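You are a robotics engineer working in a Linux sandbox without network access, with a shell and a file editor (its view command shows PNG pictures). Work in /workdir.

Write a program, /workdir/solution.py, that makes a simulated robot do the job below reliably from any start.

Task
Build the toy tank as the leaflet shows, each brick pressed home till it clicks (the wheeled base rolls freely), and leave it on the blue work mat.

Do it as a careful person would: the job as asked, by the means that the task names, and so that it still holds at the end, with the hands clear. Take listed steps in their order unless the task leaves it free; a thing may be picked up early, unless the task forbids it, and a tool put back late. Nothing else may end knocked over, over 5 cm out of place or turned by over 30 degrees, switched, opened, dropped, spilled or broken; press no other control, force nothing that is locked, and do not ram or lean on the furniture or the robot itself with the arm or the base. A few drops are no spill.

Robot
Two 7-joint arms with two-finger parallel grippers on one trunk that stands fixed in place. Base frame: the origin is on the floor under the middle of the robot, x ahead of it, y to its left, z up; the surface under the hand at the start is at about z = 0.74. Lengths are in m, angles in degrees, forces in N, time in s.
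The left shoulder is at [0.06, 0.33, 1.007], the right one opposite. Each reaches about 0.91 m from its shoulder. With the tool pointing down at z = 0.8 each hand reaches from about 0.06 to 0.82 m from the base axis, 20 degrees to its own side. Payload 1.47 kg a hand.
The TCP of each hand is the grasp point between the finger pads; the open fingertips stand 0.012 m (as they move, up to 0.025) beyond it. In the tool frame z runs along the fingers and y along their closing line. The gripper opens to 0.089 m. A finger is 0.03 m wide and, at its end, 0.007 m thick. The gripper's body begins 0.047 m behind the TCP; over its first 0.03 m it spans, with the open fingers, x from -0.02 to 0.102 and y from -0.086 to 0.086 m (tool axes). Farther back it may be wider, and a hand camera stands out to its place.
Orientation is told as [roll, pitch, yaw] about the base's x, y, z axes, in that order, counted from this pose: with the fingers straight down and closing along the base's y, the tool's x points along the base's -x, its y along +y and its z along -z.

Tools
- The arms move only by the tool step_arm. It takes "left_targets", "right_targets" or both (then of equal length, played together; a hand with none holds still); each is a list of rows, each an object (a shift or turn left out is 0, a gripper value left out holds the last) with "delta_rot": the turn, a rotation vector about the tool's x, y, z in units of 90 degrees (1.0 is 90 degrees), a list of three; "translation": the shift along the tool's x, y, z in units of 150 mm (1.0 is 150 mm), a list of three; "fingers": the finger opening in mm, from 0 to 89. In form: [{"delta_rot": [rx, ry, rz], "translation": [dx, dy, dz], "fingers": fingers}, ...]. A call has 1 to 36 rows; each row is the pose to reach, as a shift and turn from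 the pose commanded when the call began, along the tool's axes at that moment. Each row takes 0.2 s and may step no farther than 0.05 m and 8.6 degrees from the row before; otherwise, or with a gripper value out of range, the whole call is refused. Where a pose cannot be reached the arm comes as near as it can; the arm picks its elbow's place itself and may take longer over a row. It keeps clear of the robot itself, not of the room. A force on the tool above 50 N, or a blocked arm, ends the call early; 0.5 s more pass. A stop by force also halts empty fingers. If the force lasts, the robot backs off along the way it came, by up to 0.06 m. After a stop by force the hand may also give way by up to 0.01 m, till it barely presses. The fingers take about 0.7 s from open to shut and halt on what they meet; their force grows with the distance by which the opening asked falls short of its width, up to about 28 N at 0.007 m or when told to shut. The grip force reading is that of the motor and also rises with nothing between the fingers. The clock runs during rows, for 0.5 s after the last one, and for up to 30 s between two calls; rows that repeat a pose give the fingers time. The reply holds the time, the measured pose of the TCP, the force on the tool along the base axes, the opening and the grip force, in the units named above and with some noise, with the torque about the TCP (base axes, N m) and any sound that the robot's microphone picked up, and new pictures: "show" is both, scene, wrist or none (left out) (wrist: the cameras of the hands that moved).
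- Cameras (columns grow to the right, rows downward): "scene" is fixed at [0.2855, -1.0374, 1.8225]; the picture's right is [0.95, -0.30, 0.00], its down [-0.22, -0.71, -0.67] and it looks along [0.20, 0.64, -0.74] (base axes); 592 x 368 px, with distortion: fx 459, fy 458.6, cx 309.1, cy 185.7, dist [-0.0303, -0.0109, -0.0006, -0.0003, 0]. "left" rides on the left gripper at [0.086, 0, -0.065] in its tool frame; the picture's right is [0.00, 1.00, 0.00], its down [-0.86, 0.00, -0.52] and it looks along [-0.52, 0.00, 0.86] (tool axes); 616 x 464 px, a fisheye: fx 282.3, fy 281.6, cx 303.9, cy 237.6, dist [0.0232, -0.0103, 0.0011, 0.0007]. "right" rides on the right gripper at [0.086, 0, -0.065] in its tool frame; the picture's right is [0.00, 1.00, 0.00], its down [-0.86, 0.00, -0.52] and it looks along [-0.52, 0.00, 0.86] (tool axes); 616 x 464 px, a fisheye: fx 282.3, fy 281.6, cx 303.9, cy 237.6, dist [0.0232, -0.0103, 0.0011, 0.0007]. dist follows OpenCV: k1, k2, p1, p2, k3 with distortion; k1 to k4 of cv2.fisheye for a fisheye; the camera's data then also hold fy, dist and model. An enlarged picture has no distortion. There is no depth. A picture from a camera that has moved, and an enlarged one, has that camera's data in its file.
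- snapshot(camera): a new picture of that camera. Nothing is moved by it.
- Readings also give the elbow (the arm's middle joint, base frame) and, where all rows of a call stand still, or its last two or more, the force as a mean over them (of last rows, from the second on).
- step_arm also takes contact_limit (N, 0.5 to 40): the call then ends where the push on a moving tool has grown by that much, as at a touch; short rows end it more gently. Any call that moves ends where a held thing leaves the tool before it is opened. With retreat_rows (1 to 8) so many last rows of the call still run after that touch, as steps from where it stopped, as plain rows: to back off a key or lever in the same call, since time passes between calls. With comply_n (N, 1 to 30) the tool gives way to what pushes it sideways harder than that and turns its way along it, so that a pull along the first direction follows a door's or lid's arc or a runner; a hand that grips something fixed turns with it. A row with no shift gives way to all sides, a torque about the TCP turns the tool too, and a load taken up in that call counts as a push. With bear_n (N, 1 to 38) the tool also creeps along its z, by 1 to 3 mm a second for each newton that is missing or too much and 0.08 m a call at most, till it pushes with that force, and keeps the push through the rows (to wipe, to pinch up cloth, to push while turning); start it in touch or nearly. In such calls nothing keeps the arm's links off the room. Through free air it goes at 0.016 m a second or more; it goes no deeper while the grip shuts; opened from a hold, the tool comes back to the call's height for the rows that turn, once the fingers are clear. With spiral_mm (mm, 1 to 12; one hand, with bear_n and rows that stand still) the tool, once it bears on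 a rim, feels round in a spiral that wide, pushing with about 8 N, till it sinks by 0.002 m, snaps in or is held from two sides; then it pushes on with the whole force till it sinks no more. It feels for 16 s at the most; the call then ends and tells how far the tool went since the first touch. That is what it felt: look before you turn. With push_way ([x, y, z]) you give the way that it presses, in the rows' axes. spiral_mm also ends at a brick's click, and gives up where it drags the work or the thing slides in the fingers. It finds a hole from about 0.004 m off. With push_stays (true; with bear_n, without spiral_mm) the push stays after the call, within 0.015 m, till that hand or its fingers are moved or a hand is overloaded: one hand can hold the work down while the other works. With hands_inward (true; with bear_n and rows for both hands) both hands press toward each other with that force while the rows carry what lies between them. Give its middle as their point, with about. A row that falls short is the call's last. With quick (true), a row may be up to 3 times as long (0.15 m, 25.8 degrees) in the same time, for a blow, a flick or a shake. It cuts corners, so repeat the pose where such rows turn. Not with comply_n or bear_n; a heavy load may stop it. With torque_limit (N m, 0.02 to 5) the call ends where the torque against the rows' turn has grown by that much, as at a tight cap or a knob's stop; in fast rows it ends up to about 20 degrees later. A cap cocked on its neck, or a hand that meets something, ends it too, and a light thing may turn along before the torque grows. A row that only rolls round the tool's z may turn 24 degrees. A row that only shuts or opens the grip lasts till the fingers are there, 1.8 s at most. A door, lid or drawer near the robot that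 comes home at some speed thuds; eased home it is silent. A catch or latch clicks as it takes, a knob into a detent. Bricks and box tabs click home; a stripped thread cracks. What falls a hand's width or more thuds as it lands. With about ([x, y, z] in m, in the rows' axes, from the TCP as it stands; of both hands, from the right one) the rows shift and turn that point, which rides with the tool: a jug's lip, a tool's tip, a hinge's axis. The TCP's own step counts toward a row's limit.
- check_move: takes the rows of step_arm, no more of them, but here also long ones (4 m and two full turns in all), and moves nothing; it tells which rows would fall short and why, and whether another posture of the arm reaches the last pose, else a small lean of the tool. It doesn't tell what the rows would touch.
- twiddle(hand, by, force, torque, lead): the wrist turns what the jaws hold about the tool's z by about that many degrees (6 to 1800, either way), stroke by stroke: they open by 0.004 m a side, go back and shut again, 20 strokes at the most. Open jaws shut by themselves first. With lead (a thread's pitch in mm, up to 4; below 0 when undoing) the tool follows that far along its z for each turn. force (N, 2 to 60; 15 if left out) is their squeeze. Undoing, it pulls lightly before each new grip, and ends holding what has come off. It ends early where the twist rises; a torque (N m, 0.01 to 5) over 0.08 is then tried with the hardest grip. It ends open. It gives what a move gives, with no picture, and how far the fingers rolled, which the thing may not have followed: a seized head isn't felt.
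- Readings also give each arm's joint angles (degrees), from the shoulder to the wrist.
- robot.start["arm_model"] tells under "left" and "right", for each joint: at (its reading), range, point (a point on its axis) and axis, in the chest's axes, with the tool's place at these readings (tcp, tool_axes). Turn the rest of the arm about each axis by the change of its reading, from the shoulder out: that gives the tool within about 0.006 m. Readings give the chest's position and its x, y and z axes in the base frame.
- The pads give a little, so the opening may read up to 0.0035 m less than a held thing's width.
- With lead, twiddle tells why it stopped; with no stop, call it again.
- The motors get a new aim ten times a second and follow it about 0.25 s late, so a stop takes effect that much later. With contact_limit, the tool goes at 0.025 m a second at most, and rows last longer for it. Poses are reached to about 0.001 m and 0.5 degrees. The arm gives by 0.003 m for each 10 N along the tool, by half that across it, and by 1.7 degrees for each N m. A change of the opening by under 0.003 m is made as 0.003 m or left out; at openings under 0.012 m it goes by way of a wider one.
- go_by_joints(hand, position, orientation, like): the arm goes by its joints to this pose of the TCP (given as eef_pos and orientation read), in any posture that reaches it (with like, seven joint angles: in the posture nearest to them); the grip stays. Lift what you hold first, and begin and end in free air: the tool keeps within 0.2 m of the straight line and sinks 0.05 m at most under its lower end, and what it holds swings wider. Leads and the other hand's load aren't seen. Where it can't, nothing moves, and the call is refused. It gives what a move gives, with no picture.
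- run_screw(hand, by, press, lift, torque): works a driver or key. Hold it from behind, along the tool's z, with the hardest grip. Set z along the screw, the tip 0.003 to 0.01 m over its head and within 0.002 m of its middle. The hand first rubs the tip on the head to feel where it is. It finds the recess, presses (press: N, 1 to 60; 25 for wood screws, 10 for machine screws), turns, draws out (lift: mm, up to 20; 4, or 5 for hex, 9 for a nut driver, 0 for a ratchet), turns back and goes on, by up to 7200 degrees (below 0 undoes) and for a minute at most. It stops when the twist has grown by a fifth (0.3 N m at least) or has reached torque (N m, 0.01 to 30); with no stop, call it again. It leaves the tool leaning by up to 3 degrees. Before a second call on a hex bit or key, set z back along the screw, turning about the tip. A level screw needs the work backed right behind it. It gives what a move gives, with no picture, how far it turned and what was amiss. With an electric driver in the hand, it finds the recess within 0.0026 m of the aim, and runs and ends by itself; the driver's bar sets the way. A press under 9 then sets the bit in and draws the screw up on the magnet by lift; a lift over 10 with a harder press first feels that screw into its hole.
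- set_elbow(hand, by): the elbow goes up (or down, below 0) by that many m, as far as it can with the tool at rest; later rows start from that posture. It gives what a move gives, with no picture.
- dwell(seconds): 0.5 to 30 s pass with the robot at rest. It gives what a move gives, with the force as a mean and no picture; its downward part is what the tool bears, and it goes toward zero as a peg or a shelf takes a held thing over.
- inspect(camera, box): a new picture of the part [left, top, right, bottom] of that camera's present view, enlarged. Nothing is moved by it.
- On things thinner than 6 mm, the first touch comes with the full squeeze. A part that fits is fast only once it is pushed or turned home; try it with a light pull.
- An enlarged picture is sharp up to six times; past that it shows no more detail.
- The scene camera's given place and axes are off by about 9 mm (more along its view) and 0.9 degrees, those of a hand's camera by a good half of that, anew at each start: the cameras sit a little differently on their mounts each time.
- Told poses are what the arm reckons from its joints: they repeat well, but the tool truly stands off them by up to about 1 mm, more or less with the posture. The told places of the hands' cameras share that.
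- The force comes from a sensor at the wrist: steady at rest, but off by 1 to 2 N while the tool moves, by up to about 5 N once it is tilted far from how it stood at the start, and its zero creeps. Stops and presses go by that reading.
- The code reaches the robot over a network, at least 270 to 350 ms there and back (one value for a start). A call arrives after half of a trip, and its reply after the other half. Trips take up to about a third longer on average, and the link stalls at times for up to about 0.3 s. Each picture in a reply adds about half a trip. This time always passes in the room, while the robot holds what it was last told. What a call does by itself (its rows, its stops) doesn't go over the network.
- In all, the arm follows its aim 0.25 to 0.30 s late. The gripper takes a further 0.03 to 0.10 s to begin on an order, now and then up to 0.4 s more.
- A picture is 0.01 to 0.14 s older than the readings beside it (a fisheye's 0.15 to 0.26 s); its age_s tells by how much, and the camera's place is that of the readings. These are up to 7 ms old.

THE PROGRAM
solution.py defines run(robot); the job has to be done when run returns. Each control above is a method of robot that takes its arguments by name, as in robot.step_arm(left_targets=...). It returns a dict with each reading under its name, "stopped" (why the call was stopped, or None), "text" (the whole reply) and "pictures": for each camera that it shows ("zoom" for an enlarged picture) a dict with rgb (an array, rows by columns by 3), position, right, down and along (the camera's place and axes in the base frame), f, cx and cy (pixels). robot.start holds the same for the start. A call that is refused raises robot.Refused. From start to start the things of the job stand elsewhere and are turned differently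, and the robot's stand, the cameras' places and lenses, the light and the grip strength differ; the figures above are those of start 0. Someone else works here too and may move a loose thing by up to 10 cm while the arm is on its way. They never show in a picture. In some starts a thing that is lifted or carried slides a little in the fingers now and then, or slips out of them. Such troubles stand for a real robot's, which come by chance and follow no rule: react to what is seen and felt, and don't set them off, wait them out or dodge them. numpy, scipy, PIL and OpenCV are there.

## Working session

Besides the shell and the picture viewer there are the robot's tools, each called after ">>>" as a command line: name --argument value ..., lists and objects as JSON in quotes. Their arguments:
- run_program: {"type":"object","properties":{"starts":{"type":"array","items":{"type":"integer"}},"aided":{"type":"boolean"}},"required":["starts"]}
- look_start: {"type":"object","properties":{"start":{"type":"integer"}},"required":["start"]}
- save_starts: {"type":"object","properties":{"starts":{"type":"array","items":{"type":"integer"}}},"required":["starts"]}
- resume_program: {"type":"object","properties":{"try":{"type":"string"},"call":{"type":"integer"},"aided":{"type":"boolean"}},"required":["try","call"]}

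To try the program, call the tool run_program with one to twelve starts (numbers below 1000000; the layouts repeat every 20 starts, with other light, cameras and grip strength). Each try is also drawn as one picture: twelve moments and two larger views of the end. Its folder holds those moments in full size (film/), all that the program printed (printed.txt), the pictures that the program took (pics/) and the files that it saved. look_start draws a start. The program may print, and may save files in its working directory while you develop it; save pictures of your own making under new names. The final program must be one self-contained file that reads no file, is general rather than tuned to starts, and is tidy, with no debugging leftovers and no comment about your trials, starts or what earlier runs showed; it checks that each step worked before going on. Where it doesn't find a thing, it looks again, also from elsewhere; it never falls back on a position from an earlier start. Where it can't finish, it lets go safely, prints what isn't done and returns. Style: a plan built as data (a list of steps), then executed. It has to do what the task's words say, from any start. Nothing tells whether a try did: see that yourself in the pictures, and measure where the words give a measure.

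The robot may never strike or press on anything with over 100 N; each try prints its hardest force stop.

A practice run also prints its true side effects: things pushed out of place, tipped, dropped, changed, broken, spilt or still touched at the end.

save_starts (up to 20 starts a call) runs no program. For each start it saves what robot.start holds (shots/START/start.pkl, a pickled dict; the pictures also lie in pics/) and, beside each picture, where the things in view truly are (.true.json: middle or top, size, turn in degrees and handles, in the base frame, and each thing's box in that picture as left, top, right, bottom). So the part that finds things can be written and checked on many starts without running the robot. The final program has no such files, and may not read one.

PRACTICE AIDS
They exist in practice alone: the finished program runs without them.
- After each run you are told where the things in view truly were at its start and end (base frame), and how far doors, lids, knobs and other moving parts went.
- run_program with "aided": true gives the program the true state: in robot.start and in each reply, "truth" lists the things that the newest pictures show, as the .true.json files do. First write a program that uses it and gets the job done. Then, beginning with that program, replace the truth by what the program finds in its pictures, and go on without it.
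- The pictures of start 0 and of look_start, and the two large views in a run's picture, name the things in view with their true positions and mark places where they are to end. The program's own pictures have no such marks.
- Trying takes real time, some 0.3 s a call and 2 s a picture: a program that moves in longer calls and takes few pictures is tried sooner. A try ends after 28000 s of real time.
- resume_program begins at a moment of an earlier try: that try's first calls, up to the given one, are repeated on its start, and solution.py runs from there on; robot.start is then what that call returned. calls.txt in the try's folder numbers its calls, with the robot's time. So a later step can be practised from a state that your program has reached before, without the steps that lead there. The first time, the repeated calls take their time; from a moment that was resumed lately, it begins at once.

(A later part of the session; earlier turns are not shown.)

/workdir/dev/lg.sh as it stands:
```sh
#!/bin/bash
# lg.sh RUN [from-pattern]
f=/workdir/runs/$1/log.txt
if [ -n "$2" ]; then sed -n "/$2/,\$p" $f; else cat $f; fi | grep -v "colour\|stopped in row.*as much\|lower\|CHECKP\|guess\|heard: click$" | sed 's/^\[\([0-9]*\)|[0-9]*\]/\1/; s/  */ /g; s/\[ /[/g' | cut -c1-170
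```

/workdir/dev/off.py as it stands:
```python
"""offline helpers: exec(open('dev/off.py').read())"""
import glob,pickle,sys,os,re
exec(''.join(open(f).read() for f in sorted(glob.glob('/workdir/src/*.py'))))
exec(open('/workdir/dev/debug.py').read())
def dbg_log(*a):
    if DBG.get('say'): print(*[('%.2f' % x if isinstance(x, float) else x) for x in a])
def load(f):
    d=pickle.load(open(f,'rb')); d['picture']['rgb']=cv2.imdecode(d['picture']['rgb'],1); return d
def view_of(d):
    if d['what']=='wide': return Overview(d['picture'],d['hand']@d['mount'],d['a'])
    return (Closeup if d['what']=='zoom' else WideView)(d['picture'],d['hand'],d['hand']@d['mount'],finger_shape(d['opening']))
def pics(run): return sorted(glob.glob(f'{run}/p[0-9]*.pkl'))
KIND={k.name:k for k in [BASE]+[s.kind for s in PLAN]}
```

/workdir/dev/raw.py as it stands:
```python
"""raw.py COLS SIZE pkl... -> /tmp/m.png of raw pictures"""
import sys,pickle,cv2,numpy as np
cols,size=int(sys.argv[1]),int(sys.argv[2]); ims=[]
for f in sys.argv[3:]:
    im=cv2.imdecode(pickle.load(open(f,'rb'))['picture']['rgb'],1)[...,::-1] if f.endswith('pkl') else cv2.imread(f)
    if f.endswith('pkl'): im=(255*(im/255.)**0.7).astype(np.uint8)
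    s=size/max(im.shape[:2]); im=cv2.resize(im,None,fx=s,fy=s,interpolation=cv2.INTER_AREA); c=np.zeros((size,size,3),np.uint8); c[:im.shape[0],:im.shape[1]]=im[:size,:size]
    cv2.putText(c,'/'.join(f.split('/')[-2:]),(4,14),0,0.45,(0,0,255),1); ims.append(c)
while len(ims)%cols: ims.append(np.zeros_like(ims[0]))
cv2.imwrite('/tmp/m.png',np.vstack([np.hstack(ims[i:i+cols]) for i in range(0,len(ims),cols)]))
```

View /tmp/m.png

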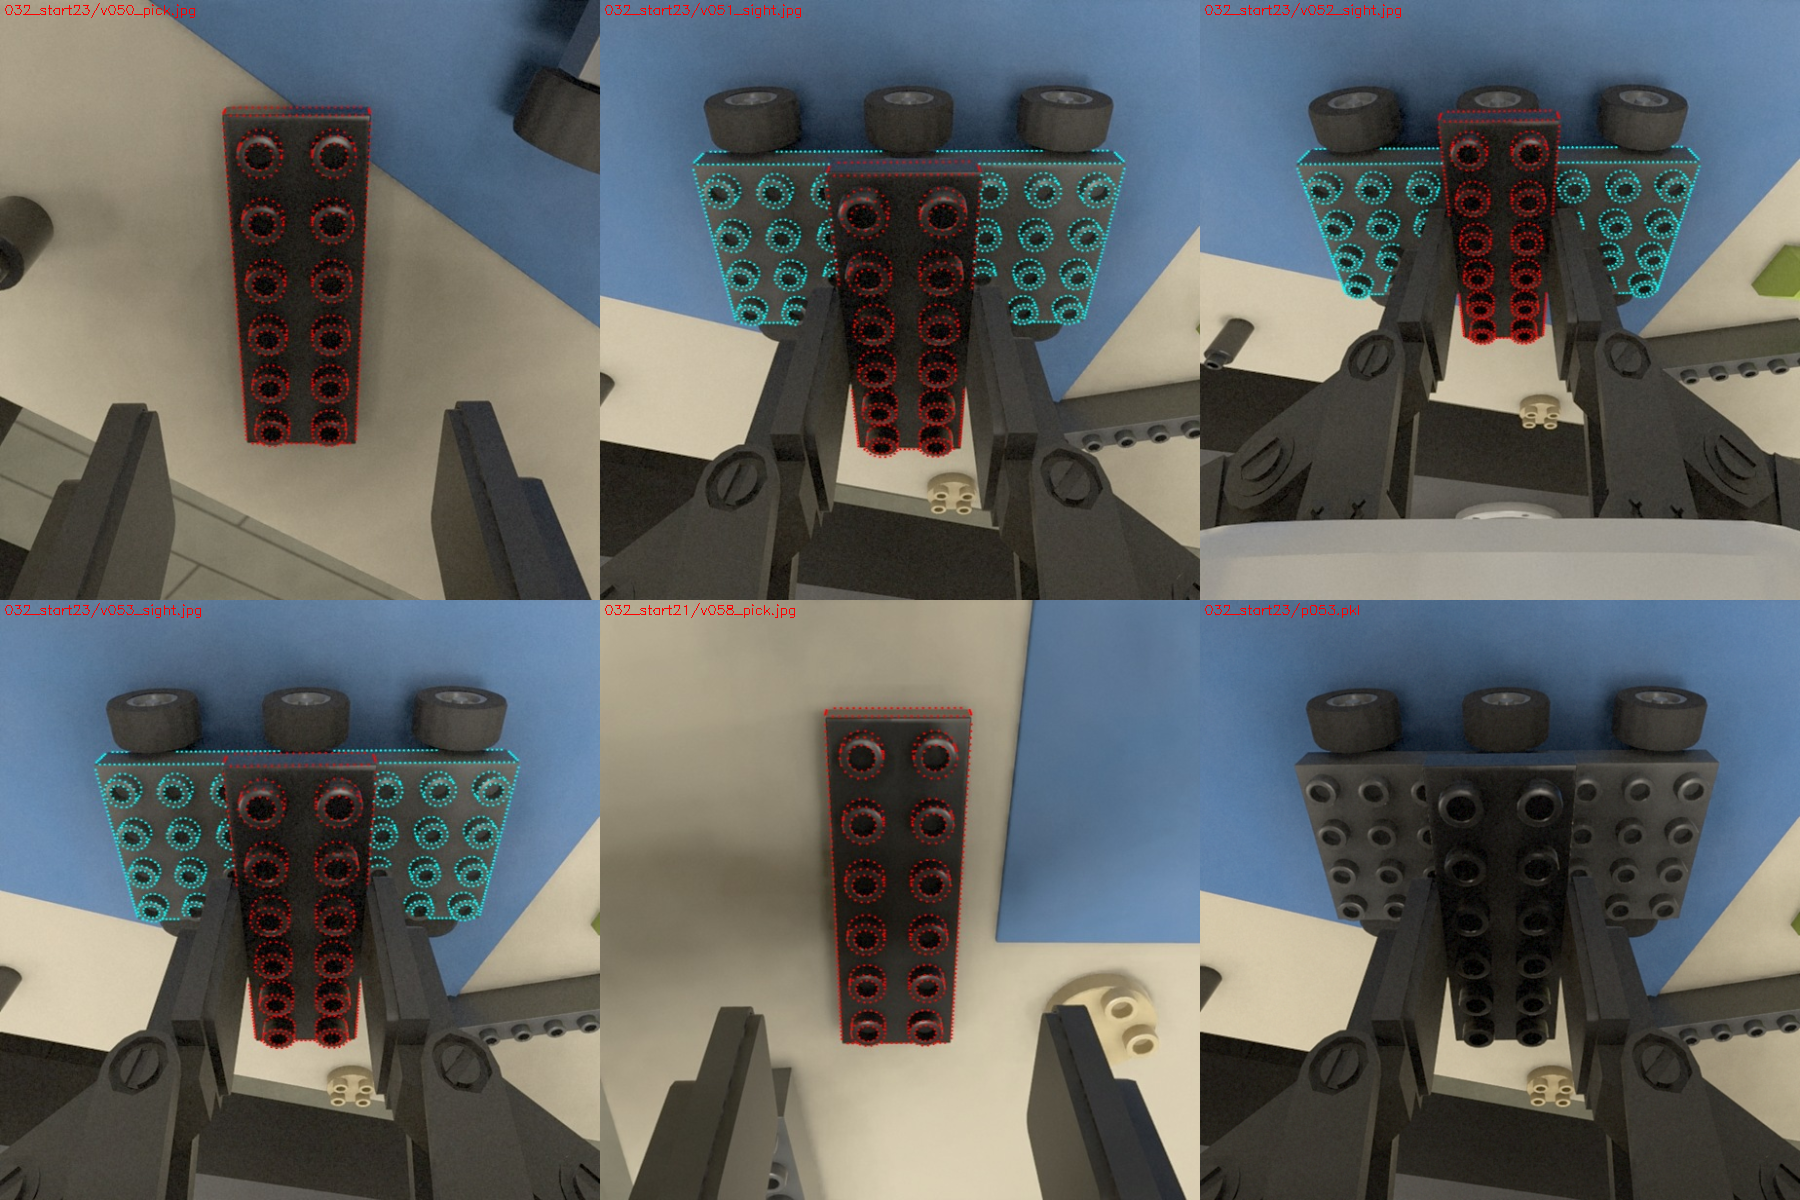

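```bash
cd /workdir && for s in 20 21 22 24; do echo == $s; dev/lg.sh 032_start$s "STEP 0 " | sed '/STEP 3 /,$d' | grep "table touch\|load\|bear 4\|bear 29\|seen\|push\|check\|TROUBLE\|STEP" | awk '!/push/ || / 1$/' | cut -c1-90 | head -48; done
```

```text
== 20
180 STEP 0 black 2x6 plate
189 table touch True -0.08 [0.6 0.2 0.3]
198 load [-0.44 -0.02 -0.08] [-0.02 0.05 0.15] 0.88
198 load [-0.03 -0.02 -0.48] [-0.02 -0.2 0.2 ] 0.88
208 bear 4.00 [0.01 0.34 3.24 -0.05 -0.18 0.01] [-0.13 -1.97 4.3 ] 0
212 bear 4.00 [0.14 0.3 3.14 0.05 -0.08 0.01] [0.01 -1.48 4.2 ] 0
216 bear 29.00 [-0.48 0.58 1.54 0.25 0.02 0.01] [0.03 1.12 24.1 ] 0
218 load [-0.07 -0.09 -0.08] [-0.01 0.08 -0.08] 0.85
218 load [0.11 -0.08 -0.27] [-0.01 0.03 -0.07] 0.86
218 seen [-0.09 0.12 1.45 0.13 0.04 0.07]
224 check [-0. -0. 1.09 0.1 -0.19 0. ] 0.88
235 push 20 [-0.56 0.3 -0.13 0.1 0.5 -0.05] [0.18 -2.24 18. ] 1
240 check [-0. -0. -0.31 0.12 -0.21 0. ] 0.88
240 STEP 1 black 2x6 plate
248 table touch True -0.04 [0.8 0. 0.5]
256 load [-0.03 -0.05 -0.08] [0.01 -0.01 -0.1 ] 0.86
256 load [0.61 -0.04 -0.67] [0.02 -0.36 -0.09] 0.88
266 bear 4.00 [-0.17 0.52 3.38 0.19 0.09 -0.24] [0.26 -0.59 4.9 ] 0
270 bear 4.00 [-0.31 0.53 3.28 0.29 0.09 -0.34] [0.26 -0.36 4.9 ] 0
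274 bear 29.00 [-1.36 0.88 1.68 0.69 -0.61 -0.35] [0.16 -0.99 27.7 ] 0
276 load [0.58 -0.02 -0.01] [0. -0.92 -0.01] 0.89
276 load [1.11 -0.01 -0.49] [0. -1.42 0. ] 0.88
276 seen [-0.04 -0.24 1.66 -0.32 -0.61 0.1 ]
284 check [0. 0. 1.62 -0.35 0.37 -0. ] 0.82
301 push 38 [-0.2 -1.06 -0.53 0.4 0.6 -0.05] [0.57 -0.64 35.3 ] 1
306 check [-0. -0. -0.27 -0.01 -0.46 0. ] 0.92
306 STEP 2 black 2x6 plate
320 table touch True -0.12 [0.2 -0.3 0.7]
348 table touch True -0.15 [0.3 -0.3 0.8]
355 load [0.15 -0.04 -0.12] [-0.01 0.12 0.01] 0.88
355 load [0.76 -0. -0.72] [0.01 -0.31 -0.03] 0.89
365 bear 4.00 [-0.04 -0.08 2.93 0.02 0.01 -0.37] [0.36 -2.56 5.5 ] 0
370 bear 4.00 [-0.04 0.05 2.83 0.12 0.11 -0.37] [0.23 -1.93 4.3 ] 0
374 bear 29.00 [0.07 -0.08 0.93 0.52 0.71 -0.27] [0.14 -2.33 26.8 ] 0
376 load [-0. -0.04 -0.07] [-0.01 0.01 0.01] 0.88
376 load [0.3 -0.02 -0.38] [-0.01 -0.22 -0. ] 0.89
376 seen [-0.18 -0.08 0.86 0.23 0.83 0.01]
384 check [-0. -0. 1.07 0.18 0.27 -0. ] 0.89
398 push 32 [0.24 0.5 -0.43 -0.5 0.6 0.18] [0.33 -2.2 31. ] 1
403 check [0. -0. -0.38 -0.07 0.18 0. ] 0.87
== 21
164 STEP 0 black 2x6 plate
172 table touch True -0.18 [-0.1 -0.5 1. ]
180 load [0.05 -0.09 -0.05] [0.01 -0.31 0.11] 0.85
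180 load [0.26 -0.08 -0.25] [0.02 -0.47 0.11] 0.85
190 bear 4.00 [-0.02 0.02 3.17 -0.31 0.09 0.16] [0.22 -3.52 5. ] 0
194 bear 4.00 [0.29 0.05 3.17 -0.11 0.08 0.16] [0.14 -0.55 5.2 ] 0
198 bear 29.00 [-0.23 0.46 0.97 0.29 -0.02 0.16] [0.05 -2.25 26.2 ] 0
200 load [0.02 0. -0.04] [-0. -0.09 -0.03] 0.83
200 load [0.68 0.03 -0.61] [0.01 -0.62 -0.05] 0.83
200 seen [-0.08 -0.25 1.03 0.1 -0.01 0.13]
206 check [-0. -0. 1.26 0.17 -0.39 0. ] 0.84
219 push 26 [-0.11 -0.76 -0.22 0.2 0.6 -0.1 ] [0.12 -4.27 25.2 ] 1
224 check [-0. -0. -0.21 -0.1 -0.46 0. ] 0.87
224 STEP 1 black 2x6 plate
239 table touch True 0.06 [0. 0.4 0.2]
270 table touch True 1.96 [-0.9 -0.4 2. ]
276 TROUBLE the black 2x6 plate was not gripped
282 STEP 1 black 2x6 plate
292 table touch True 1.62 [-1.2 -0.6 1.2]
298 TROUBLE the black 2x6 plate was not gripped
304 STEP 1 black 2x6 plate
314 table touch True 1.59 [0.2 -1.2 0.8]
320 TROUBLE the black 2x6 plate was not gripped
327 STEP 1 black 2x6 plate
337 table touch True 1.79 [0. -0.1 0.3]
342 TROUBLE the black 2x6 plate was not gripped
349 STEP 1 black 2x6 plate
359 table touch True 1.82 [0.3 0. 0.3]
364 TROUBLE the black 2x6 plate was not gripped
369 STEP 1 black 2x6 plate
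379 table touch True 1.69 [0.1 0. 0.8]
385 TROUBLE the black 2x6 plate was not gripped
== 22
205 STEP 0 black 2x6 plate
212 table touch True -0.08 [0.1 0. 0.4]
221 load [0.01 -0.06 0.01] [-0.01 -0.51 0.13] 0.79
221 load [-0.46 -0.07 0.47] [-0.03 -0.05 0.16] 0.79
231 bear 4.00 [0.64 -0.08 3.33 -0.21 0.01 0.03] [-0.02 -1.92 5. ] 0
236 bear 4.00 [-0.11 -0.01 3.13 -0.21 0.01 0.03] [0.1 0.18 3.4 ] 0
239 bear 29.00 [0.15 -0.01 1.53 0.09 0.01 0.03] [-0.24 -2.95 30. ] 0
241 load [-0.08 -0.01 -0.02] [-0. 0.18 -0.01] 0.77
241 load [-0.34 0. 0.19] [-0. 0.49 -0. ] 0.78
241 seen [-0.05 -0.24 1.61 0.06 0.01 0.17]
246 check [-0. -0. 1.63 0.31 -0.18 0. ] 0.79
258 push 26 [-0.51 -0.11 -0.22 -0.3 0.4 -0.1 ] [0.12 -1.88 23.7 ] 1
263 check [-0. -0. 0.03 -0.12 -0.13 0. ] 0.81
263 STEP 1 black 2x6 plate
273 table touch True -0.24 [0. -0.4 0.6]
281 load [0.58 -0.03 -0.01] [0.02 -0.65 -0.15] 0.77
281 load [0.02 -0. 0.52] [0.02 -0.19 -0.1 ] 0.78
291 bear 4.00 [-0.3 -0.43 3.14 -0.25 0.28 -0.19] [0.13 -1.44 5.2 ] 0
296 bear 4.00 [-0.26 -0.3 3.04 -0.15 0.28 -0.19] [0.22 -1.48 6. ] 0
300 bear 29.00 [-0.46 -0.14 1.24 0.15 -0.22 -0.2 ] [0.36 -3.73 29.7 ] 0
302 load [-0.06 -0. -0.02] [-0. 0.12 0.02] 0.77
302 load [0.02 -0.01 -0.1 ] [-0. 0.1 0.02] 0.77
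302 seen [-0.09 -0.41 1.53 -0.03 -0.32 0.12]
306 check [-0. -0. 1.5 0.44 -0.5 0. ] 0.83
322 push 38 [-0.24 -0.49 -0.32 -0. 0.5 0. ] [0.43 -1.94 37. ] 1
328 check [-0. 0. -0.04 -0.19 -0.78 0. ] 0.85
328 STEP 2 black 2x6 plate
341 table touch True 0.09 [0.4 0.8 0.6]
372 table touch True 0.06 [0.4 -0.3 0.5]
380 load [0.41 -0.12 -0.04] [0.01 -0.39 -0.05] 0.81
380 load [0.46 -0.12 -0.1 ] [0.01 -0.44 -0.05] 0.82
391 bear 4.00 [0.23 0.42 3.42 0.11 0.19 0.03] [0.54 0.16 3.9 ] 0
395 bear 4.00 [0.19 0.24 3.22 -0.19 -0.01 -0.17] [0.58 -1.45 5.3 ] 0
399 bear 29.00 [0.04 0.33 1.52 0.11 0.49 0.03] [0.61 -3.29 28.6 ] 0
401 load [-0.09 0.04 -0.04] [-0.01 0.13 0.08] 0.82
401 load [-0.32 0.06 0.17] [-0.02 0.41 0.09] 0.82
401 seen [-0.03 -0.15 1.48 -0.06 0.31 0.12]
408 check [-0. -0. 1.44 0.11 0.09 0. ] 0.82
424 push 38 [-0.05 0.35 -0.32 -0.8 0.5 0.3 ] [0.45 -1.49 36.7 ] 1
429 check [0. 0. 0.29 -0.02 0.58 -0. ] 0.85
== 24
187 STEP 0 black 2x6 plate
196 table touch True -0.38 [0.1 -0.4 0.9]
204 load [0.3 0.12 0.08] [-0.02 0.79 0.12] 0.75
204 load [-0.47 0.05 0.85] [-0.02 1.48 0.25] 0.83
213 bear 4.00 [0.14 0.26 2.62 -0.12 -0.48 -0.24] [0.46 -1.43 5.1 ] 0
218 bear 4.00 [-0.06 0.74 2.62 -0.12 -0.38 -0.24] [0.41 -1.51 5.1 ] 0
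222 bear 29.00 [-0.28 1.17 1.7 0.69 -0.08 0.06] [0.04 -1.5 27. ] 0
227 load [-1.02 -0.06 -0.03] [-0.01 -0.82 -0.16] 0.82
227 load [-1.14 -0.05 0.08] [-0.01 -0.76 -0.17] 0.82
237 bear 4.00 [-0.49 0. 3.41 -0.04 0.03 0.08] [0.13 -2.42 4.4 ] 0
242 bear 4.00 [0.27 0.61 3.51 0.06 0.03 0.08] [-0.07 -0.44 4.6 ] 0
246 bear 29.00 [-0.44 0.8 3.31 0.26 0.13 0.18] [0. -2.08 26.9 ] 0
251 load [-0.7 0.08 -0.1 ] [-0.02 0.26 -0.09] 0.73
251 load [0.06 -0.02 -0.84] [-0.02 -0.18 0. ] 0.79
261 bear 4.00 [0.14 0.34 4.05 0.22 0.05 0.08] [0.03 -1. 4.4 ] 0
266 bear 4.00 [0.26 0.5 4.05 0.22 0.05 0.08] [0.03 1.08 4.1 ] 0
269 bear 29.00 [-0.04 0.58 3.96 0.72 -0.05 0.08] [0.19 -3.2 27.5 ] 0
275 load [-0.15 -0.01 -0.09] [-0.02 0.03 -0.08] 0.75
275 load [0.48 -0.08 -0.7 ] [-0.02 -0.28 0.02] 0.83
284 bear 4.00 [-0.54 0.63 3.75 -0.16 0.07 -0.49] [-0.01 -2.44 5.1 ] 0
289 bear 4.00 [-0.76 1.06 3.75 -0.06 0.07 -0.39] [0.1 0.66 3.7 ] 0
293 bear 29.00 [-1.03 1.28 3.75 0.54 0.07 -0.39] [0.17 -3.06 28.4 ] 0
298 load [-0.4 0.06 -0.08] [-0.03 0.12 -0.02] 0.77
298 load [0.35 -0.03 -0.8 ] [-0.02 -0.29 0.04] 0.82
308 bear 4.00 [-0.29 0.7 4.07 0.06 0.1 -0.07] [-0.09 -2.38 4.5 ] 0
313 bear 4.00 [-0.06 1.71 4.27 0.16 -0. -0.17] [-0.07 -0.44 4.8 ] 0
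316 bear 29.00 [0.15 1.75 4.28 0.66 0.1 -0.07] [-0.1 -1.88 27.7 ] 0
322 load [-0.1 -0.01 -0.07] [-0.03 0.01 -0.06] 0.74
322 load [0.39 -0.06 -0.54] [-0.03 -0.23 0.01] 0.81
332 bear 4.00 [0.23 0.23 4.28 0.07 0.03 0.09] [-0.22 -2.91 4.8 ] 0
336 bear 4.00 [0.72 1.68 4.19 0.27 0.03 -0.01] [0.03 -1. 5.2 ] 0
340 bear 29.00 [0.52 1.71 4.19 0.57 0.03 0.09] [-0.15 -3.69 28.4 ] 0
345 load [0.09 0. -0.07] [-0.02 -0.06 0. ] 0.74
345 load [0.63 -0.06 -0.59] [-0.01 -0.33 0.08] 0.80
355 bear 4.00 [-0.51 0.46 4.08 -0.09 -0.05 0.24] [-0.23 -2.41 4.8 ] 0
360 bear 4.00 [-0.27 0.83 4.08 0.01 -0.05 0.14] [-0.09 -1.16 4.5 ] 0
364 bear 29.00 [-1.49 0.98 4.1 1.01 0.05 0.24] [-0.37 -1.57 26.2 ] 0
369 TROUBLE the black 2x6 plate did not find its studs
380 STEP 0 black 2x6 plate
388 table touch True -0.51 [-0.8 0.3 0.3]
396 TROUBLE the right hand was stopped: stopped in row 10 (right hand): the held thing lef
400 STEP 0 black 2x6 plate
411 table touch True -0.02 [-1. -0.6 0.9]
420 load [-0.61 0.14 -0.06] [-0.03 0.21 0.13] 0.75
420 load [0.08 0.07 -0.75] [-0.03 -0.2 0.23] 0.81
428 load [0.1 0.01 -0.07] [-0.03 -0.1 -0.04] 0.76
428 load [0.85 -0.08 -0.79] [-0.01 -0.43 0.06] 0.80
428 TROUBLE the tank is not where it was
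```

```bash
cd /workdir && grep "table 7\|mount" runs/032_start23/log.txt | cut -c1-150; dev/lg.sh 032_start23 "^.372" | grep "table touch\|load\|bear\|seen\|push\|check\|TROUBLE\|STEP\|tank" | awk '!/push/ || / 1$/' | cut -c1-90 | head -42; dev/lg.sh 032_start23 "STEP 13" | grep -v "tank \[" | head -50 | cut -c1-100
```

```text
[29|25] table 740.57 [ 298.79 -769.81] [861.26 541.4 ]
[56|58] mount right 8 [ 1.47 -2.06  4.55  0.07  0.07  0.27] 0.98
[101|100] mount left 8 [ 7.09  4.77 14.46 -0.7   0.11  0.05] 0.96
372 STEP 0 black 2x6 plate
385 table touch True -0.48 [-0.1 -0.8 0.6]
394 load [0.33 -0.01 0.08] [0.04 -0.46 0.19] 0.83
394 load [0.32 -0.02 0.12] [0.04 -0.51 0.18] 0.83
394 tank [0.08 0.24 0.25 -0. -0. -0.11] 0.89
404 bear 4.00 [-0.56 -0.39 3. -0.26 0.16 0.39] [0.66 -2.35 5.2 ] 0
408 bear 4.00 [-0.37 -0.35 3. -0.06 0.16 0.29] [0.73 -1.85 4.6 ] 0
410 bear 20.30 [-1.04 -0.34 2. 0.14 0.16 0.29] [0.81 -2.83 19.2 ] 0
412 bear 29.00 [-2.74 -0.13 0.8 -0.06 -0.04 0.19] [0.75 -3.02 29.1 ] 0
414 load [-0.1 -0.05 0.06] [0.04 -0.01 0.01] 0.79
414 load [-0.93 -0.06 0.83] [0.03 0.52 -0.02] 0.79
414 tank [-0.56 0.74 0.04 -0. -0. 0.24] 0.91
414 seen [-0.15 -0.69 0.67 -0.37 -0.07 -0.04]
421 tank [0.75 -0.29 0.24 -0. -0. -0.06] 0.88
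421 check [-0. -0. 1.46 0.08 -0.52 0. ] 0.84
434 push 26 [-0.36 -2.08 -0.42 0.2 0.3 -0.25] [0.58 -1.37 23.7 ] 1
439 tank [-9.56 0.08 -0.09 -0. -0. 0.04] 0.80
439 check [-0. -0. -0.16 -0.06 -0.49 0. ] 0.86
439 STEP 1 black 2x6 plate
452 table touch True -0.38 [-0.4 -0.2 1.5]
483 table touch True -0.14 [0.5 -0.4 -0.2]
492 load [0.32 -0.07 0.01] [0.02 -0.5 0.13] 0.84
492 load [0.24 -0.06 0.09] [0.03 -0.46 0.12] 0.84
492 tank [0.12 -0.03 0.25 -0. -0. -0.07] 0.85
502 bear 4.00 [-0.64 -0.2 3.27 -0.3 -0.12 0.39] [0.73 -3.33 4.6 ] 0
507 bear 4.00 [-0.71 -0.02 3.17 -0.2 -0.12 0.39] [0.94 -2.14 4.2 ] 0
508 bear 20.30 [-2.09 -0. 1.87 0.2 -0.02 0.39] [0.49 -2.82 18.1 ] 0
510 bear 29.00 [-2.88 0.01 1.47 0.4 -0.42 0.38] [0.6 -1.91 27.1 ] 0
512 load [0.26 -0.02 0.04] [0.08 0.06 -0.04] 0.78
512 load [0.02 -0.02 0.29] [0.09 0.2 -0.07] 0.78
512 tank [-1.13 0.6 0.14 -0. -0. 0.24] 0.88
512 seen [-0.27 -0.59 1.61 0.16 -0.4 0.1 ]
520 tank [2.63 -0.19 0.11 -0. -0. -0.13] 0.86
520 check [-0.01 -0. 2. 0.22 -1.88 0. ] 0.87
537 push 38 [-0.21 -4.36 -0.52 0.4 0.4 0. ] [0.58 -1.06 37.3 ] 1
542 tank [-14.41 -0.05 0.06 -0. -0. -0.09] 0.71
542 check [-0. 0. -0.07 -0.18 -0.89 0. ] 0.86
542 STEP 2 black 2x6 plate
556 table touch True -0.48 [-0.2 0. 0.6]
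586 table touch True -0.34 [0.2 -0.5 -0.6]
594 load [-0.06 0.01 0.07] [0. -0.3 0.15] 0.86
594 load [-0.04 0.01 0.08] [0.01 -0.35 0.15] 0.86
1253 STEP 13 dark grey 1x8 brick
1253 fetch dark grey 1x8 brick [441.93 -319.19] 0 31.60 6.23
1260 close look dark grey 1x8 brick [0.82 -0.21 0.14 -0. -0.12 0.1 ] 0.91
1266 table touch True -0.18 [1.2 -0.6 -0.2]
1270 gripped 15.60 15.60 24.10 [-0.01 -0.58 -0.46 0.1 -0.1 0.2 ]
1278 load [0.4 0.13 0.01] [0. -0.16 0.23] 0.87
1278 load [0.33 0.13 0.05] [0. -0.14 0.23] 0.87
1287 lined [0.13 0.21 5.93 0.2 0.04 0.18] [1.2 -0.6 -0.6]
1289 bear 4.00 [0.45 0.4 5.78 0.1 0.14 -0.12] [0.94 -0.9 4.8 ] 0
1293 bear 4.00 [-0.01 0.98 5.73 0.2 0.03 -0.32] [0.9 0.94 3.9 ] 0
1295 bear 11.90 [0.57 1.66 4.13 0.1 -0.76 -0.22] [0.73 -1.15 9.8 ] 0
1297 bear 17.00 [0.52 1.82 3.98 0.4 -0.67 -0.22] [0.8 0.12 14.5 ] 0
1299 eased [0.72 1.85 3.88 -0. -0.66 -0.22] [0.69 -0.16 5.7 ]
1299 load [0.04 0.1 0.07] [-0.03 0.31 -0.06] 0.90
1299 load [-0.59 0.11 0.43] [-0.01 0.53 -0.03] 0.90
1299 seen [0.2 2.26 3.94 -0.02 -0.36 -0.31]
1303 load [0.04 -0.02 0.05] [-0.03 -0.05 0.05] 0.87
1303 load [-0.26 -0. 0.22] [-0.02 0.06 0.06] 0.87
1312 lined [-0.26 -0.52 6.79 -0.05 0.19 -0.05] [0.9 -0.5 -0.8]
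1314 bear 4.00 [0.03 0.75 4.95 0.15 0.49 0.05] [0.88 -0.77 4.7 ] 0
1318 bear 4.00 [-0.01 1.09 4.65 0.45 0.69 0.05] [0.7 0.69 4. ] 0
1320 bear 11.90 [-0.03 1.42 4.65 0.55 0.69 0.15] [0.78 -2.13 10.9 ] 0
1322 bear 17.00 [-0.33 1.5 4.7 0.85 0.58 0.15] [0.63 -2.5 15.8 ] 0
1324 eased [-0.08 1.44 4.65 0.35 0.69 0.15] [0.59 -1.52 6.5 ]
1327 load [0.69 -0.07 0.08] [-0.01 0.33 0.08] 0.88
1327 load [-0.04 -0.03 0.5 ] [-0.01 0.56 0.1 ] 0.90
1336 lined [0.64 0.05 6.09 -0.06 -0.09 -0.18] [1.2 -0.3 -0.7]
1338 bear 4.00 [0.03 0.66 4.83 0.14 0.21 -0.18] [0.66 0.6 3.1 ] 0
1342 bear 4.00 [0.18 1.08 4.63 0.14 0.21 -0.08] [0.74 0.25 4.5 ] 0
1344 bear 11.90 [-0.26 1.48 4.03 0.24 0.41 0.12] [0.8 -2.89 11.9 ] 0
1346 bear 17.00 [0.6 1.66 4.14 0.54 0.21 0.13] [0.72 -1.46 15.8 ] 0
1348 eased [0.62 1.58 4.18 0.14 0.31 0.02] [0.65 -0.26 4.6 ]
1351 load [0.68 -0.03 0.01] [0. 0.54 -0.13] 0.77
1351 load [-0.83 0.02 0.84] [0.01 0.91 -0.01] 0.88
1360 lined [-0.32 0.03 6.19 0.34 -0.08 -0.02] [1.2 -0.2 -0.8]
1362 bear 4.00 [-0.71 1.41 5.44 -0.16 0.22 0.07] [0.67 -0.48 3.8 ] 0
1366 bear 4.00 [-0.3 1.36 5.44 -0.06 0.22 -0.03] [0.7 0.69 3.9 ] 0
1368 bear 11.90 [-0.89 1.74 4.58 -0.06 0.52 0.17] [0.87 -4.1 13.3 ] 0
1370 bear 17.00 [-0.56 1.84 4.64 0.34 0.42 0.18] [0.67 -2.41 17.3 ] 0
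1372 eased [-0.4 2.8 4.63 -0.16 0.42 0.17] [0.8 -1.81 6.9 ]
1375 load [1.62 -0.1 0.02] [0. 0.33 -0.01] 0.86
1375 load [-0.04 -0.02 0.93] [0.02 0.74 0.03] 0.91
1383 lined [0.05 0.4 6.72 -0.05 0.15 0.17] [1. -0.5 -0.6]
1385 bear 4.00 [-0.39 1.21 4.06 0.15 0.44 0.28] [0.73 -0.61 4.7 ] 0
1390 bear 4.00 [-0.28 0.95 4.06 0.25 0.44 0.18] [0.58 1.49 3.7 ] 0
1392 bear 11.90 [-0.77 1.92 3.81 0.35 0.54 0.38] [0.75 -1.37 11.1 ] 0
1394 bear 17.00 [-0.3 1.98 3.86 0.65 0.44 0.29] [0.69 -2.09 17.4 ] 0
1395 eased [-0.06 2.1 3.66 0.15 0.44 0.38] [0.9 -0.99 6.5 ]
1398 load [-0.64 0.03 0.03] [-0.01 0.5 -0.01] 0.86
1398 load [-1.6 0.08 0.55] [0.01 0.72 0. ] 0.90
```

```bash
cd /workdir && dev/lg.sh 032_start23 "^.1398" | grep -v "eased\|bear 17" | head -42 | cut -c1-100; python - <<'EOF'
exec(open('/workdir/dev/off.py').read())
for f in pics('runs/032_start23'):
    d=pickle.load(open(f,'rb'))
    if 1270<d['t']<1310 or 1440<d['t']<1510: print(f,d['t'])
EOF
```

```text
1398 load [-0.64 0.03 0.03] [-0.01 0.5 -0.01] 0.86
1398 load [-1.6 0.08 0.55] [0.01 0.72 0. ] 0.90
1398 tank [-0.38 0.12 -0.01 -0. -0. -0.09] 0.89
1407 lined [-0.06 -0.73 6.29 0.04 -0.05 -0.25] [0.8 -0.7 -0.9]
1409 bear 4.00 [0.51 0.3 4.59 0.24 0.15 -0.24] [1.06 0.23 4.2 ] 0
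1414 bear 4.00 [0.08 0.57 4.59 0.24 0.15 -0.24] [0.82 1.29 3.8 ] 0
1416 bear 11.90 [0.27 1.46 3.93 0.34 0.45 0.16] [0.55 -1.07 11.9 ] 0
1422 load [0.34 -0.04 -0.01] [0. 0.39 0.05] 0.81
1422 load [-1.01 0.04 0.73] [0.02 0.71 0.03] 0.88
1422 tank [-0.71 0.21 0.03 0. -0. 0.01] 0.89
1430 lined [-0.58 0.15 6.23 -0.16 -0.16 0.18] [1.2 -0.5 -0.6]
1432 bear 4.00 [-1.22 0.24 4.06 0.14 0.34 -0.21] [1.03 0.99 4.2 ] 0
1437 bear 4.00 [-1.11 1.11 3.96 0.24 0.34 -0.21] [1.1 1.72 4.2 ] 0
1439 bear 11.90 [-1.17 1.69 3.55 0.24 0.54 0.09] [1.09 -1.07 11.2 ] 0
1446 TROUBLE the dark grey 1x8 brick did not find its studs
1457 STEP 13 dark grey 1x8 brick
1457 fetch dark grey 1x8 brick [385.06 -178.46] 0 31.60 6.06
1459 close look dark grey 1x8 brick [-1.93 -0.04 0.01 -0.01 -0.07 -0.07] 0.88
1465 table touch True -0.47 [0.8 -0.6 0. ]
1468 gripped 15.60 15.60 23.70 [-0.44 -0.02 0.13 -0.1 0.1 0.06]
1472 load [1.01 0.04 0.11] [-0. -0.68 0.1 ] 0.87
1472 load [0.27 0.07 0.54] [-0.01 -0.39 0.14] 0.89
1472 tank [-1.06 -0.08 0.04 0. -0. 0. ] 0.91
1481 lined [-0.69 -0.2 6.53 -0.3 -0.28 0.07] [0.9 -0.3 -0.8]
1483 bear 4.00 [-0.21 1.11 4.88 -0. 0.22 0.17] [0.65 0.28 4.6 ] 0
1488 bear 4.00 [-0.65 0.53 4.98 -0. 0.22 0.17] [0.72 -0.07 4.8 ] 0
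1490 bear 11.90 [-0.39 1.21 4.23 0.1 0.32 0.37] [0.6 -2.59 11.9 ] 0
1496 load [0.73 0.05 -0. ] [0. 0.69 0.11] 0.81
1496 load [-1.13 0.11 0.99] [-0. 1.24 0.21] 0.89
1496 tank [0.11 0.13 0.09 0. -0. -0.08] 0.90
1505 lined [0.43 -0.37 6.26 -0.2 -0.09 -0.14] [0.8 -0.2 -0.4]
1507 bear 4.00 [-0.49 0.63 4.96 0.3 -0.09 -0.04] [0.48 0.67 3.4 ] 0
1512 bear 4.00 [-0.04 0.85 4.45 0.3 0.31 0.26] [0.74 -1.14 5.4 ] 0
1514 bear 11.90 [-0.02 1.33 4.05 0.6 0.31 0.26] [0.58 -2.37 12. ] 0
1520 load [0.8 -0.01 0.06] [0.01 0.22 -0.02] 0.79
1520 load [-1.24 0.06 1.18] [0. 0.83 0.08] 0.88
1520 tank [-0.51 0.05 0.05 0. -0. -0.07] 0.89
1529 lined [1.14 -0.79 6.48 -0.2 -0.16 0.2 ] [1.2 -0.2 -0.5]
1531 bear 4.00 [0.36 -0.13 2.63 0.11 -0.06 0.01] [0.62 -0.35 3.9 ] 0
1536 bear 4.00 [0.53 -0. 2.58 0.21 0.04 0.11] [0.9 -0.45 4.1 ] 0
1538 bear 11.90 [0.45 -0.06 -0.27 0.31 -0.06 0.01] [0.77 -3.3 11.2 ] 0
1546 tank [-0.21 -0.19 0.16 -0. -0. -0.06] 0.89
runs/032_start23/p122.pkl 1278.0
runs/032_start23/p123.pkl 1298.7
runs/032_start23/p124.pkl 1303.4
runs/032_start23/p130.pkl 1458.9
runs/032_start23/p131.pkl 1472.5
runs/032_start23/p132.pkl 1496.3
```

```bash
cd /workdir && cat > dev/tries.py <<'EOF'
"""tries.py RUNGLOB: one line per seating attempt"""
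import sys,glob,re,numpy as np
vec=lambda l:[np.array(v.split(),float) for v in re.findall(r'\[([-\d. e+]+)\]',l[l.index(']')+1:])]
rows=[]
for f in sorted(sum([glob.glob(f'/workdir/runs/{g}/log.txt') for g in sys.argv[1].split(',')],[])):
    cur=None;n=0;last=-1
    for l in open(f):
        if ' STEP ' in l:
            step=int(l.split()[2]); n=n if step==last else 0; last=step
        if ' lined ' in l: n+=1; cur=dict(run=f.split('/')[-2][-2:],step=step,n=n,lined=vec(l)[0],b=[],ok=False); rows.append(cur)
        if ' bear ' in l and cur: cur['b'].append(vec(l)+[int(l.split()[-1])])
        if ' check ' in l and cur: cur['ok']=True; cur=None
rows=[r for r in rows if r['b']]
if len(sys.argv)>2:
  for r in rows:
    if sys.argv[2]=='all' or (not r['ok'] and r['n']<=int(sys.argv[2])):
        b=r['b']; print(r['run'],'%2d'%r['step'],r['n'],'OK' if r['ok'] else '--','lined %5.2f %5.2f'%tuple(r['lined'][:2]),'| b1 %5.2f %5.2f %5.2f fy %4.1f'%(*b[0][0][:3],b[0][1][1]),'| z',' '.join('%5.2f'%x[0][2] for x in b[1:]),'click' if b[-1][2] else '')
first=[r for r in rows if r['n']==1]
print('first tries',len(first),'ok',sum(r['ok'] for r in first),'all',len(rows),'drift',np.mean([r['b'][0][0][:2]-r['lined'][:2] for r in rows],0).round(2),'lined sd',np.std([r['lined'][:2] for r in first],0).round(2))
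print('first-try misses by step',sorted(r['step'] for r in first if not r['ok']))
EOF
python dev/tries.py 032_start20,032_start23 all | awk '$3<=2' 
```

```text
20  0 1 OK lined -0.36 -0.28 | b1  0.01  0.34  3.24 fy -2.0 | z  3.14  2.54  1.54 
20  1 1 OK lined -0.36  0.12 | b1 -0.17  0.52  3.38 fy -0.6 | z  3.28  2.28  1.68 
20  2 1 OK lined -0.32 -0.53 | b1 -0.04 -0.08  2.93 fy -2.6 | z  2.83  2.32  0.93 
20  3 1 OK lined  0.29 -0.18 | b1 -0.28 -0.00  3.11 fy -2.3 | z  3.01  2.00 -1.50 click
20  4 1 OK lined -0.10  0.28 | b1 -0.18  0.01  3.00 fy -2.1 | z  2.90  1.89 -1.82 click
20  5 1 OK lined  0.04  0.23 | b1  0.32  0.54  3.29 fy -2.5 | z  3.18  2.28 -1.51 click
20  6 1 OK lined -0.05  0.40 | b1  0.01  0.68  1.06 fy -1.0 | z -0.14 click
20  7 1 OK lined -0.25  0.07 | b1 -0.12  0.11  2.01 fy -1.4 | z -0.39 click
20  8 1 OK lined  0.45 -0.46 | b1  0.40  0.70  2.09 fy -0.3 | z -0.21 click
20  9 1 -- lined -0.80 -0.08 | b1 -0.46  0.85  4.13 fy -0.3 | z  4.13  4.14  3.94 
20  9 2 OK lined -0.25  0.09 | b1 -0.01  0.58  2.90 fy  0.0 | z  2.80  0.40  0.00 click
20 10 1 -- lined -0.26  0.72 | b1  0.00  0.49  3.54 fy -1.2 | z  3.64  3.26  3.16 
20 10 2 OK lined -0.33 -0.39 | b1 -0.45 -0.08  3.03 fy -2.1 | z  2.83  0.83 -0.08 
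20 11 1 OK lined  0.52  0.61 | b1 -0.25  0.23  2.44 fy -1.3 | z  2.24 -0.46 click
20 12 1 OK lined -0.12 -0.02 | b1 -0.91  0.38  2.75 fy -1.1 | z  2.65 -0.55 click
20 13 1 OK lined -0.05 -0.54 | b1 -0.57 -0.03  2.83 fy -1.0 | z  2.63 -0.07 -0.52 click
20 14 1 OK lined  0.01  0.14 | b1  0.50  0.27  1.46 fy -0.3 | z -0.19 click
20 15 1 OK lined -0.59  0.17 | b1  0.22  0.12  2.63 fy -1.5 | z  2.48 -0.32 -0.47 click
20 16 1 OK lined -0.56  0.02 | b1  0.74 -0.02  2.97 fy -1.6 | z  2.97  0.79 -0.40 click
23  0 1 -- lined  0.25 -0.48 | b1 -0.62  0.23  3.11 fy -1.4 | z  3.21  1.90  1.79 
23  0 2 -- lined  0.19  0.09 | b1 -0.61 -0.07  4.08 fy -1.6 | z  4.38  3.98  4.18 
23  1 1 OK lined -0.11 -0.45 | b1 -0.64 -0.20  3.27 fy -3.3 | z  3.17  1.87  1.47 
23  2 1 OK lined  0.58 -0.39 | b1  0.37 -0.14  2.83 fy -2.6 | z  2.73  1.23  1.13 
23  3 1 -- lined  0.16  0.49 | b1  0.70  0.91  3.86 fy  0.1 | z  4.06  3.66  1.65 
23  3 2 OK lined -0.11 -0.27 | b1  0.05 -0.11  3.17 fy -2.1 | z  3.08  2.17  0.39 
23  4 1 OK lined -0.33 -0.42 | b1  0.35  0.23  3.07 fy -2.6 | z  2.99  0.61 -1.87 click
23  5 1 OK lined  0.16 -0.19 | b1  0.20  0.27  2.97 fy -1.7 | z  2.87  0.37 -1.62 click
23  6 1 OK lined  0.45 -0.07 | b1 -0.28  0.03  2.40 fy  0.2 | z -0.38 click
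23  7 1 -- lined -0.12  0.10 | b1  0.23  1.09  3.70 fy  0.0 | z  3.60  3.52  3.52 
23  7 2 OK lined  0.39 -0.23 | b1  0.55 -0.08  0.38 fy -1.3 | z -0.12 click
23  8 1 OK lined -0.40 -0.27 | b1 -0.01  0.03  0.77 fy -0.9 | z -0.63 -0.63 -0.63 
23  9 1 OK lined  0.49 -0.27 | b1 -0.13  0.08  3.00 fy -2.3 | z  2.90  0.79 -0.31 click
23 10 1 OK lined  0.51  0.11 | b1  0.25 -0.01  3.27 fy -2.6 | z  3.17  0.88 -0.03 click
23 11 1 OK lined  0.56 -0.46 | b1  0.75  0.05  2.97 fy -2.7 | z  2.77  0.17 -0.23 click
23 12 1 OK lined -0.15  0.03 | b1 -0.34  0.29  2.56 fy -1.9 | z  2.46 -0.73 click
23 13 1 -- lined  0.13  0.21 | b1  0.45  0.40  5.78 fy -0.9 | z  5.73  4.13  3.98 
23 13 2 -- lined -0.26 -0.52 | b1  0.03  0.75  4.95 fy -0.8 | z  4.65  4.65  4.70 
23 14 1 OK lined -0.57  0.03 | b1 -0.50  0.27  1.11 fy -0.5 | z -0.37 click
23 15 1 OK lined -0.01 -0.25 | b1 -0.16 -0.14  2.78 fy -1.9 | z  2.67 -0.32 click
23 16 1 OK lined  0.11  0.28 | b1  0.16  0.24  3.06 fy -2.1 | z  2.96  2.28 -0.53 click
23 17 1 OK lined -0.02  0.03 | b1 -0.11  0.11  1.96 fy -0.9 | z -0.11 click
23 18 1 OK lined -0.68 -0.12 | b1 -0.18  0.38  2.77 fy -1.1 | z  2.57 -0.33 click
```

```bash
cd /workdir && dev/lg.sh 032_start22 "STEP 3" | grep "tank\|bear\|eased\|roll" | head -24 | cut -c1-100; echo; dev/lg.sh 032_start20 "^.12[78]" | grep -v "leant\|bear\|lined\|load\|eased\|hardest" | cut -c1-120 | head -40; dev/lg.sh 032_start23 "^.74" | head -3;  dev/lg.sh 032_start23 "^.80" | head -4
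```

```text
448 tank [0.11 0.83 0.22 0. -0. 0.16] 0.85
459 bear 4.00 [0.24 0.52 4.05 -0.07 -0.32 0.13] [0.78 -0.88 4.3 ] 0
463 bear 4.00 [0.41 0.3 4.15 0.13 -0.32 0.13] [0.59 0.25 3.4 ] 0
465 bear 20.30 [-0.12 1.56 3.65 0.03 -0.32 0.03] [0.73 -3.47 19. ] 0
467 bear 29.00 [0.54 1.74 3.44 0.23 -0.22 0.13] [0.6 -2.03 26.8 ] 0
469 eased [0.68 1.79 3.54 -0.17 -0.22 0.13] [0.52 0.74 6.9 ]
472 tank [0.29 -0.93 -0. 0. -0. 0.21] 0.86
482 bear 4.00 [0.03 0.57 3.34 0.17 -0.32 0.08] [0.43 -1.72 4.5 ] 0
487 bear 4.00 [0.21 0.52 3.24 0.27 -0.32 0.08] [0.49 -1.18 4.8 ] 0
489 bear 20.30 [0.2 0.66 2.33 0.37 -0.22 0.08] [0.36 -3.5 19.8 ] 0
491 bear 29.00 [-0.17 0.6 -0.28 0.57 -0.12 0.08] [0.5 -4.49 28.8 ] 1
493 eased [-0.25 0.59 -0.18 0.47 -0.12 0.08] [0.27 -1.17 6.5 ]
493 roll back [-15.37 28.05]
500 tank [0.18 0.59 0.08 0. -0. -0.01] 0.85

1278 close look black round brick [-1.57 -0.57 -0.23 -0.01 -0.02 -3. ] 0.75
1283 table touch True -0.30 [0.2 0. 0.3]
1287 gripped 15.60 15.60 21.90 [0.07 0.11 -0.16 0.1 -0.2 0.1 ]
1291 TROUBLE the left hand was stopped: stopped in row 11 (left hand): the held thing left the tool; the commanded pose 
1291 LOST black round brick [497.9 98.7 801. ]
1302 found 183 None
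1302 found 184 None
1302 found 185 None
1302 STEP 14 black round brick
1302 shift left black round brick [509.46 443.27] x 0 0
1313 close look black round brick [-1.43 -0.41 -0.22 -0.02 -0.02 3.01] 0.80
1316 TROUBLE the left hand fell short
1319 TROUBLE while freeing the left hand was stopped: stopped in row 3 (left hand): the arm was blocked (forearm on some
1320 STEP 14 black round brick
1320 shift left black round brick [510.22 442. ] x 0 0
1322 close look black round brick [0.04 0.11 -0.19 -0.02 0.01 -2.99] 0.82
1328 table touch True -0.28 [-0.1 -0.2 0.3]
1331 gripped 15.60 15.60 22.00 [-0.3 0.4 -0.08 -0.3 0.2 0.3 ]
1343 fetch black round brick [457.49 141.94] 180 31.60 7.47
1351 close look black round brick [-0.21 0.21 -0.21 0.01 0.04 0. ] 0.72
1357 table touch True -0.09 [0.8 -0.3 -0.2]
1360 gripped 15.60 15.60 21.40 [0.06 0.49 -0.07 0.1 0. 0. ]
1364 tank [-0.61 -0.3 -0.17 -0. -0. 0. ] 0.89
1384 tank [0.62 -0.1 -0.21 -0. -0. -0.02] 0.90
1384 check [0. -0. -0.57 0.02 0.01 0. ] 0.91
1384 STEP 15 light green 1x3 brick
1384 shift left light green 1x3 brick [736.64 121.26] x -7 -12
1393 close look light green 1x3 brick [0.9 0.81 -0.3 0.02 0.01 0.38] 0.94
1399 table touch True -0.54 [0.2 -0.3 0.5]
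1402 gripped 47.60 47.60 21.30 [-0.55 -0.66 -0.29 0.02 0. 0.1 ]
1416 fetch light green 1x3 brick [611.64 1.39] 180 63.60 7.47
1424 close look light green 1x3 brick [-0.36 0.88 -0.18 0. 0. -0.28] 0.91
1430 table touch True 0.24 [0.7 -0.4 -0.1]
1433 gripped 47.60 47.60 21.90 [-0.06 0.36 -0.37 -0.1 0.1 0.08]
1438 tank [-0.03 -0.06 -0.05 -0. -0. -0.11] 0.90
1461 tank [0.17 0.15 -0.18 -0. 0. -0. ] 0.90
1461 check [-0. 0. -0.2 -0.43 -0.17 -0. ] 0.93
1461 STEP 16 green 2x3 plate
1461 fetch green 2x3 plate [381.28 -226.47] 180 47.60 7.54
1465 close look green 2x3 plate [-0.25 0.69 -0.31 -0.06 -0.05 0.07] 0.91
743 close look green 2x6 brick [1.32 -4.4 -0.02 0. -0. -3.22] 0.03
743 TROUBLE the green 2x6 brick is not where it was
749 found 85 ('green 2x6 brick', array([603.03, 134.43, 740.22]), np.float64(0.1))
801 tank [0.78 0.13 0.08 -0. 0. -0.07] 0.84
801 check [-0. 0. -0.05 -0.25 -0.01 0. ] 0.92
801 STEP 5 green slope
801 fetch green slope [455.09 251.28] 180 79.60 7.67
```

```bash
cd /workdir && dev/lg.sh 032_start22 "STEP 2" | grep "tank" | cut -c1-100; grep "site" runs/032_start22/log.txt;  dev/lg.sh 032_start23 "^.801" | sed -n '5,12p' | cut -c1-140; python dev/raw.py 4 450 runs/032_start20/p18{2,3,4,5}.pkl runs/032_start20/o185.jpg runs/032_start24/p06{3,4,5}.pkl; grep -n "^.39[6-9]\|^.40" runs/032_start24/log.txt | cut -c1-120 | head
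```

```text
380 tank [-0.24 -0.13 -0.06 -0. -0. -0.03] 0.84
401 tank [0.44 0.58 -0.21 -0. -0. 0.08] 0.88
408 tank [0.42 0.04 -0.13 0. -0. -0.08] 0.83
429 tank [23.68 -0.07 0.06 -0. -0. 0.02] 0.74
448 tank [0.11 0.83 0.22 0. -0. 0.16] 0.85
472 tank [0.29 -0.93 -0. 0. -0. 0.21] 0.86
500 tank [0.18 0.59 0.08 0. -0. -0.01] 0.85
[174|193] site [  0. -20.] -61.47 442.29 -16.85
806 close look green slope [-0.17 -1.5 0.17 -0.04 0.07 -0. ] 0.89
812 table touch False -0.13 [0.8 -0.7 2.3]
812 TROUBLE the fingers did not get down beside the green slope
825 found 92 ('green slope', array([455.61, 251.14, 740.72]), np.float64(25.0))
825 STEP 5 green slope
825 fetch green slope [455.61 251.14] 180 79.60 7.67
836 close look green slope [-0.59 -1.09 -0. -0.01 0.05 0.28] 0.89
842 table touch True -0.33 [0.8 -0.8 -0.3]
293:[396|428]   reply right stopped in row 10 (right hand): the held thing left the tool; the commanded pose is now the 
294:[396|428] TROUBLE the right hand was stopped: stopped in row 10 (right hand): the held thing left the tool; the comm
295:[396|428] LOST black 2x6 plate [572.9  27.8 832.2]
296:[400|431] STEP 0 black 2x6 plate
297:[400|431] fetch black 2x6 plate [535.45 -68.81] 180 43.60 4.41
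298:[406|436]   close look black 2x6 plate [ 2.44  0.56 -0.46  0.12 -0.01 -0.06] 0.85
299:[406|436]       colour [0.363, 0.339, 0.0]
```

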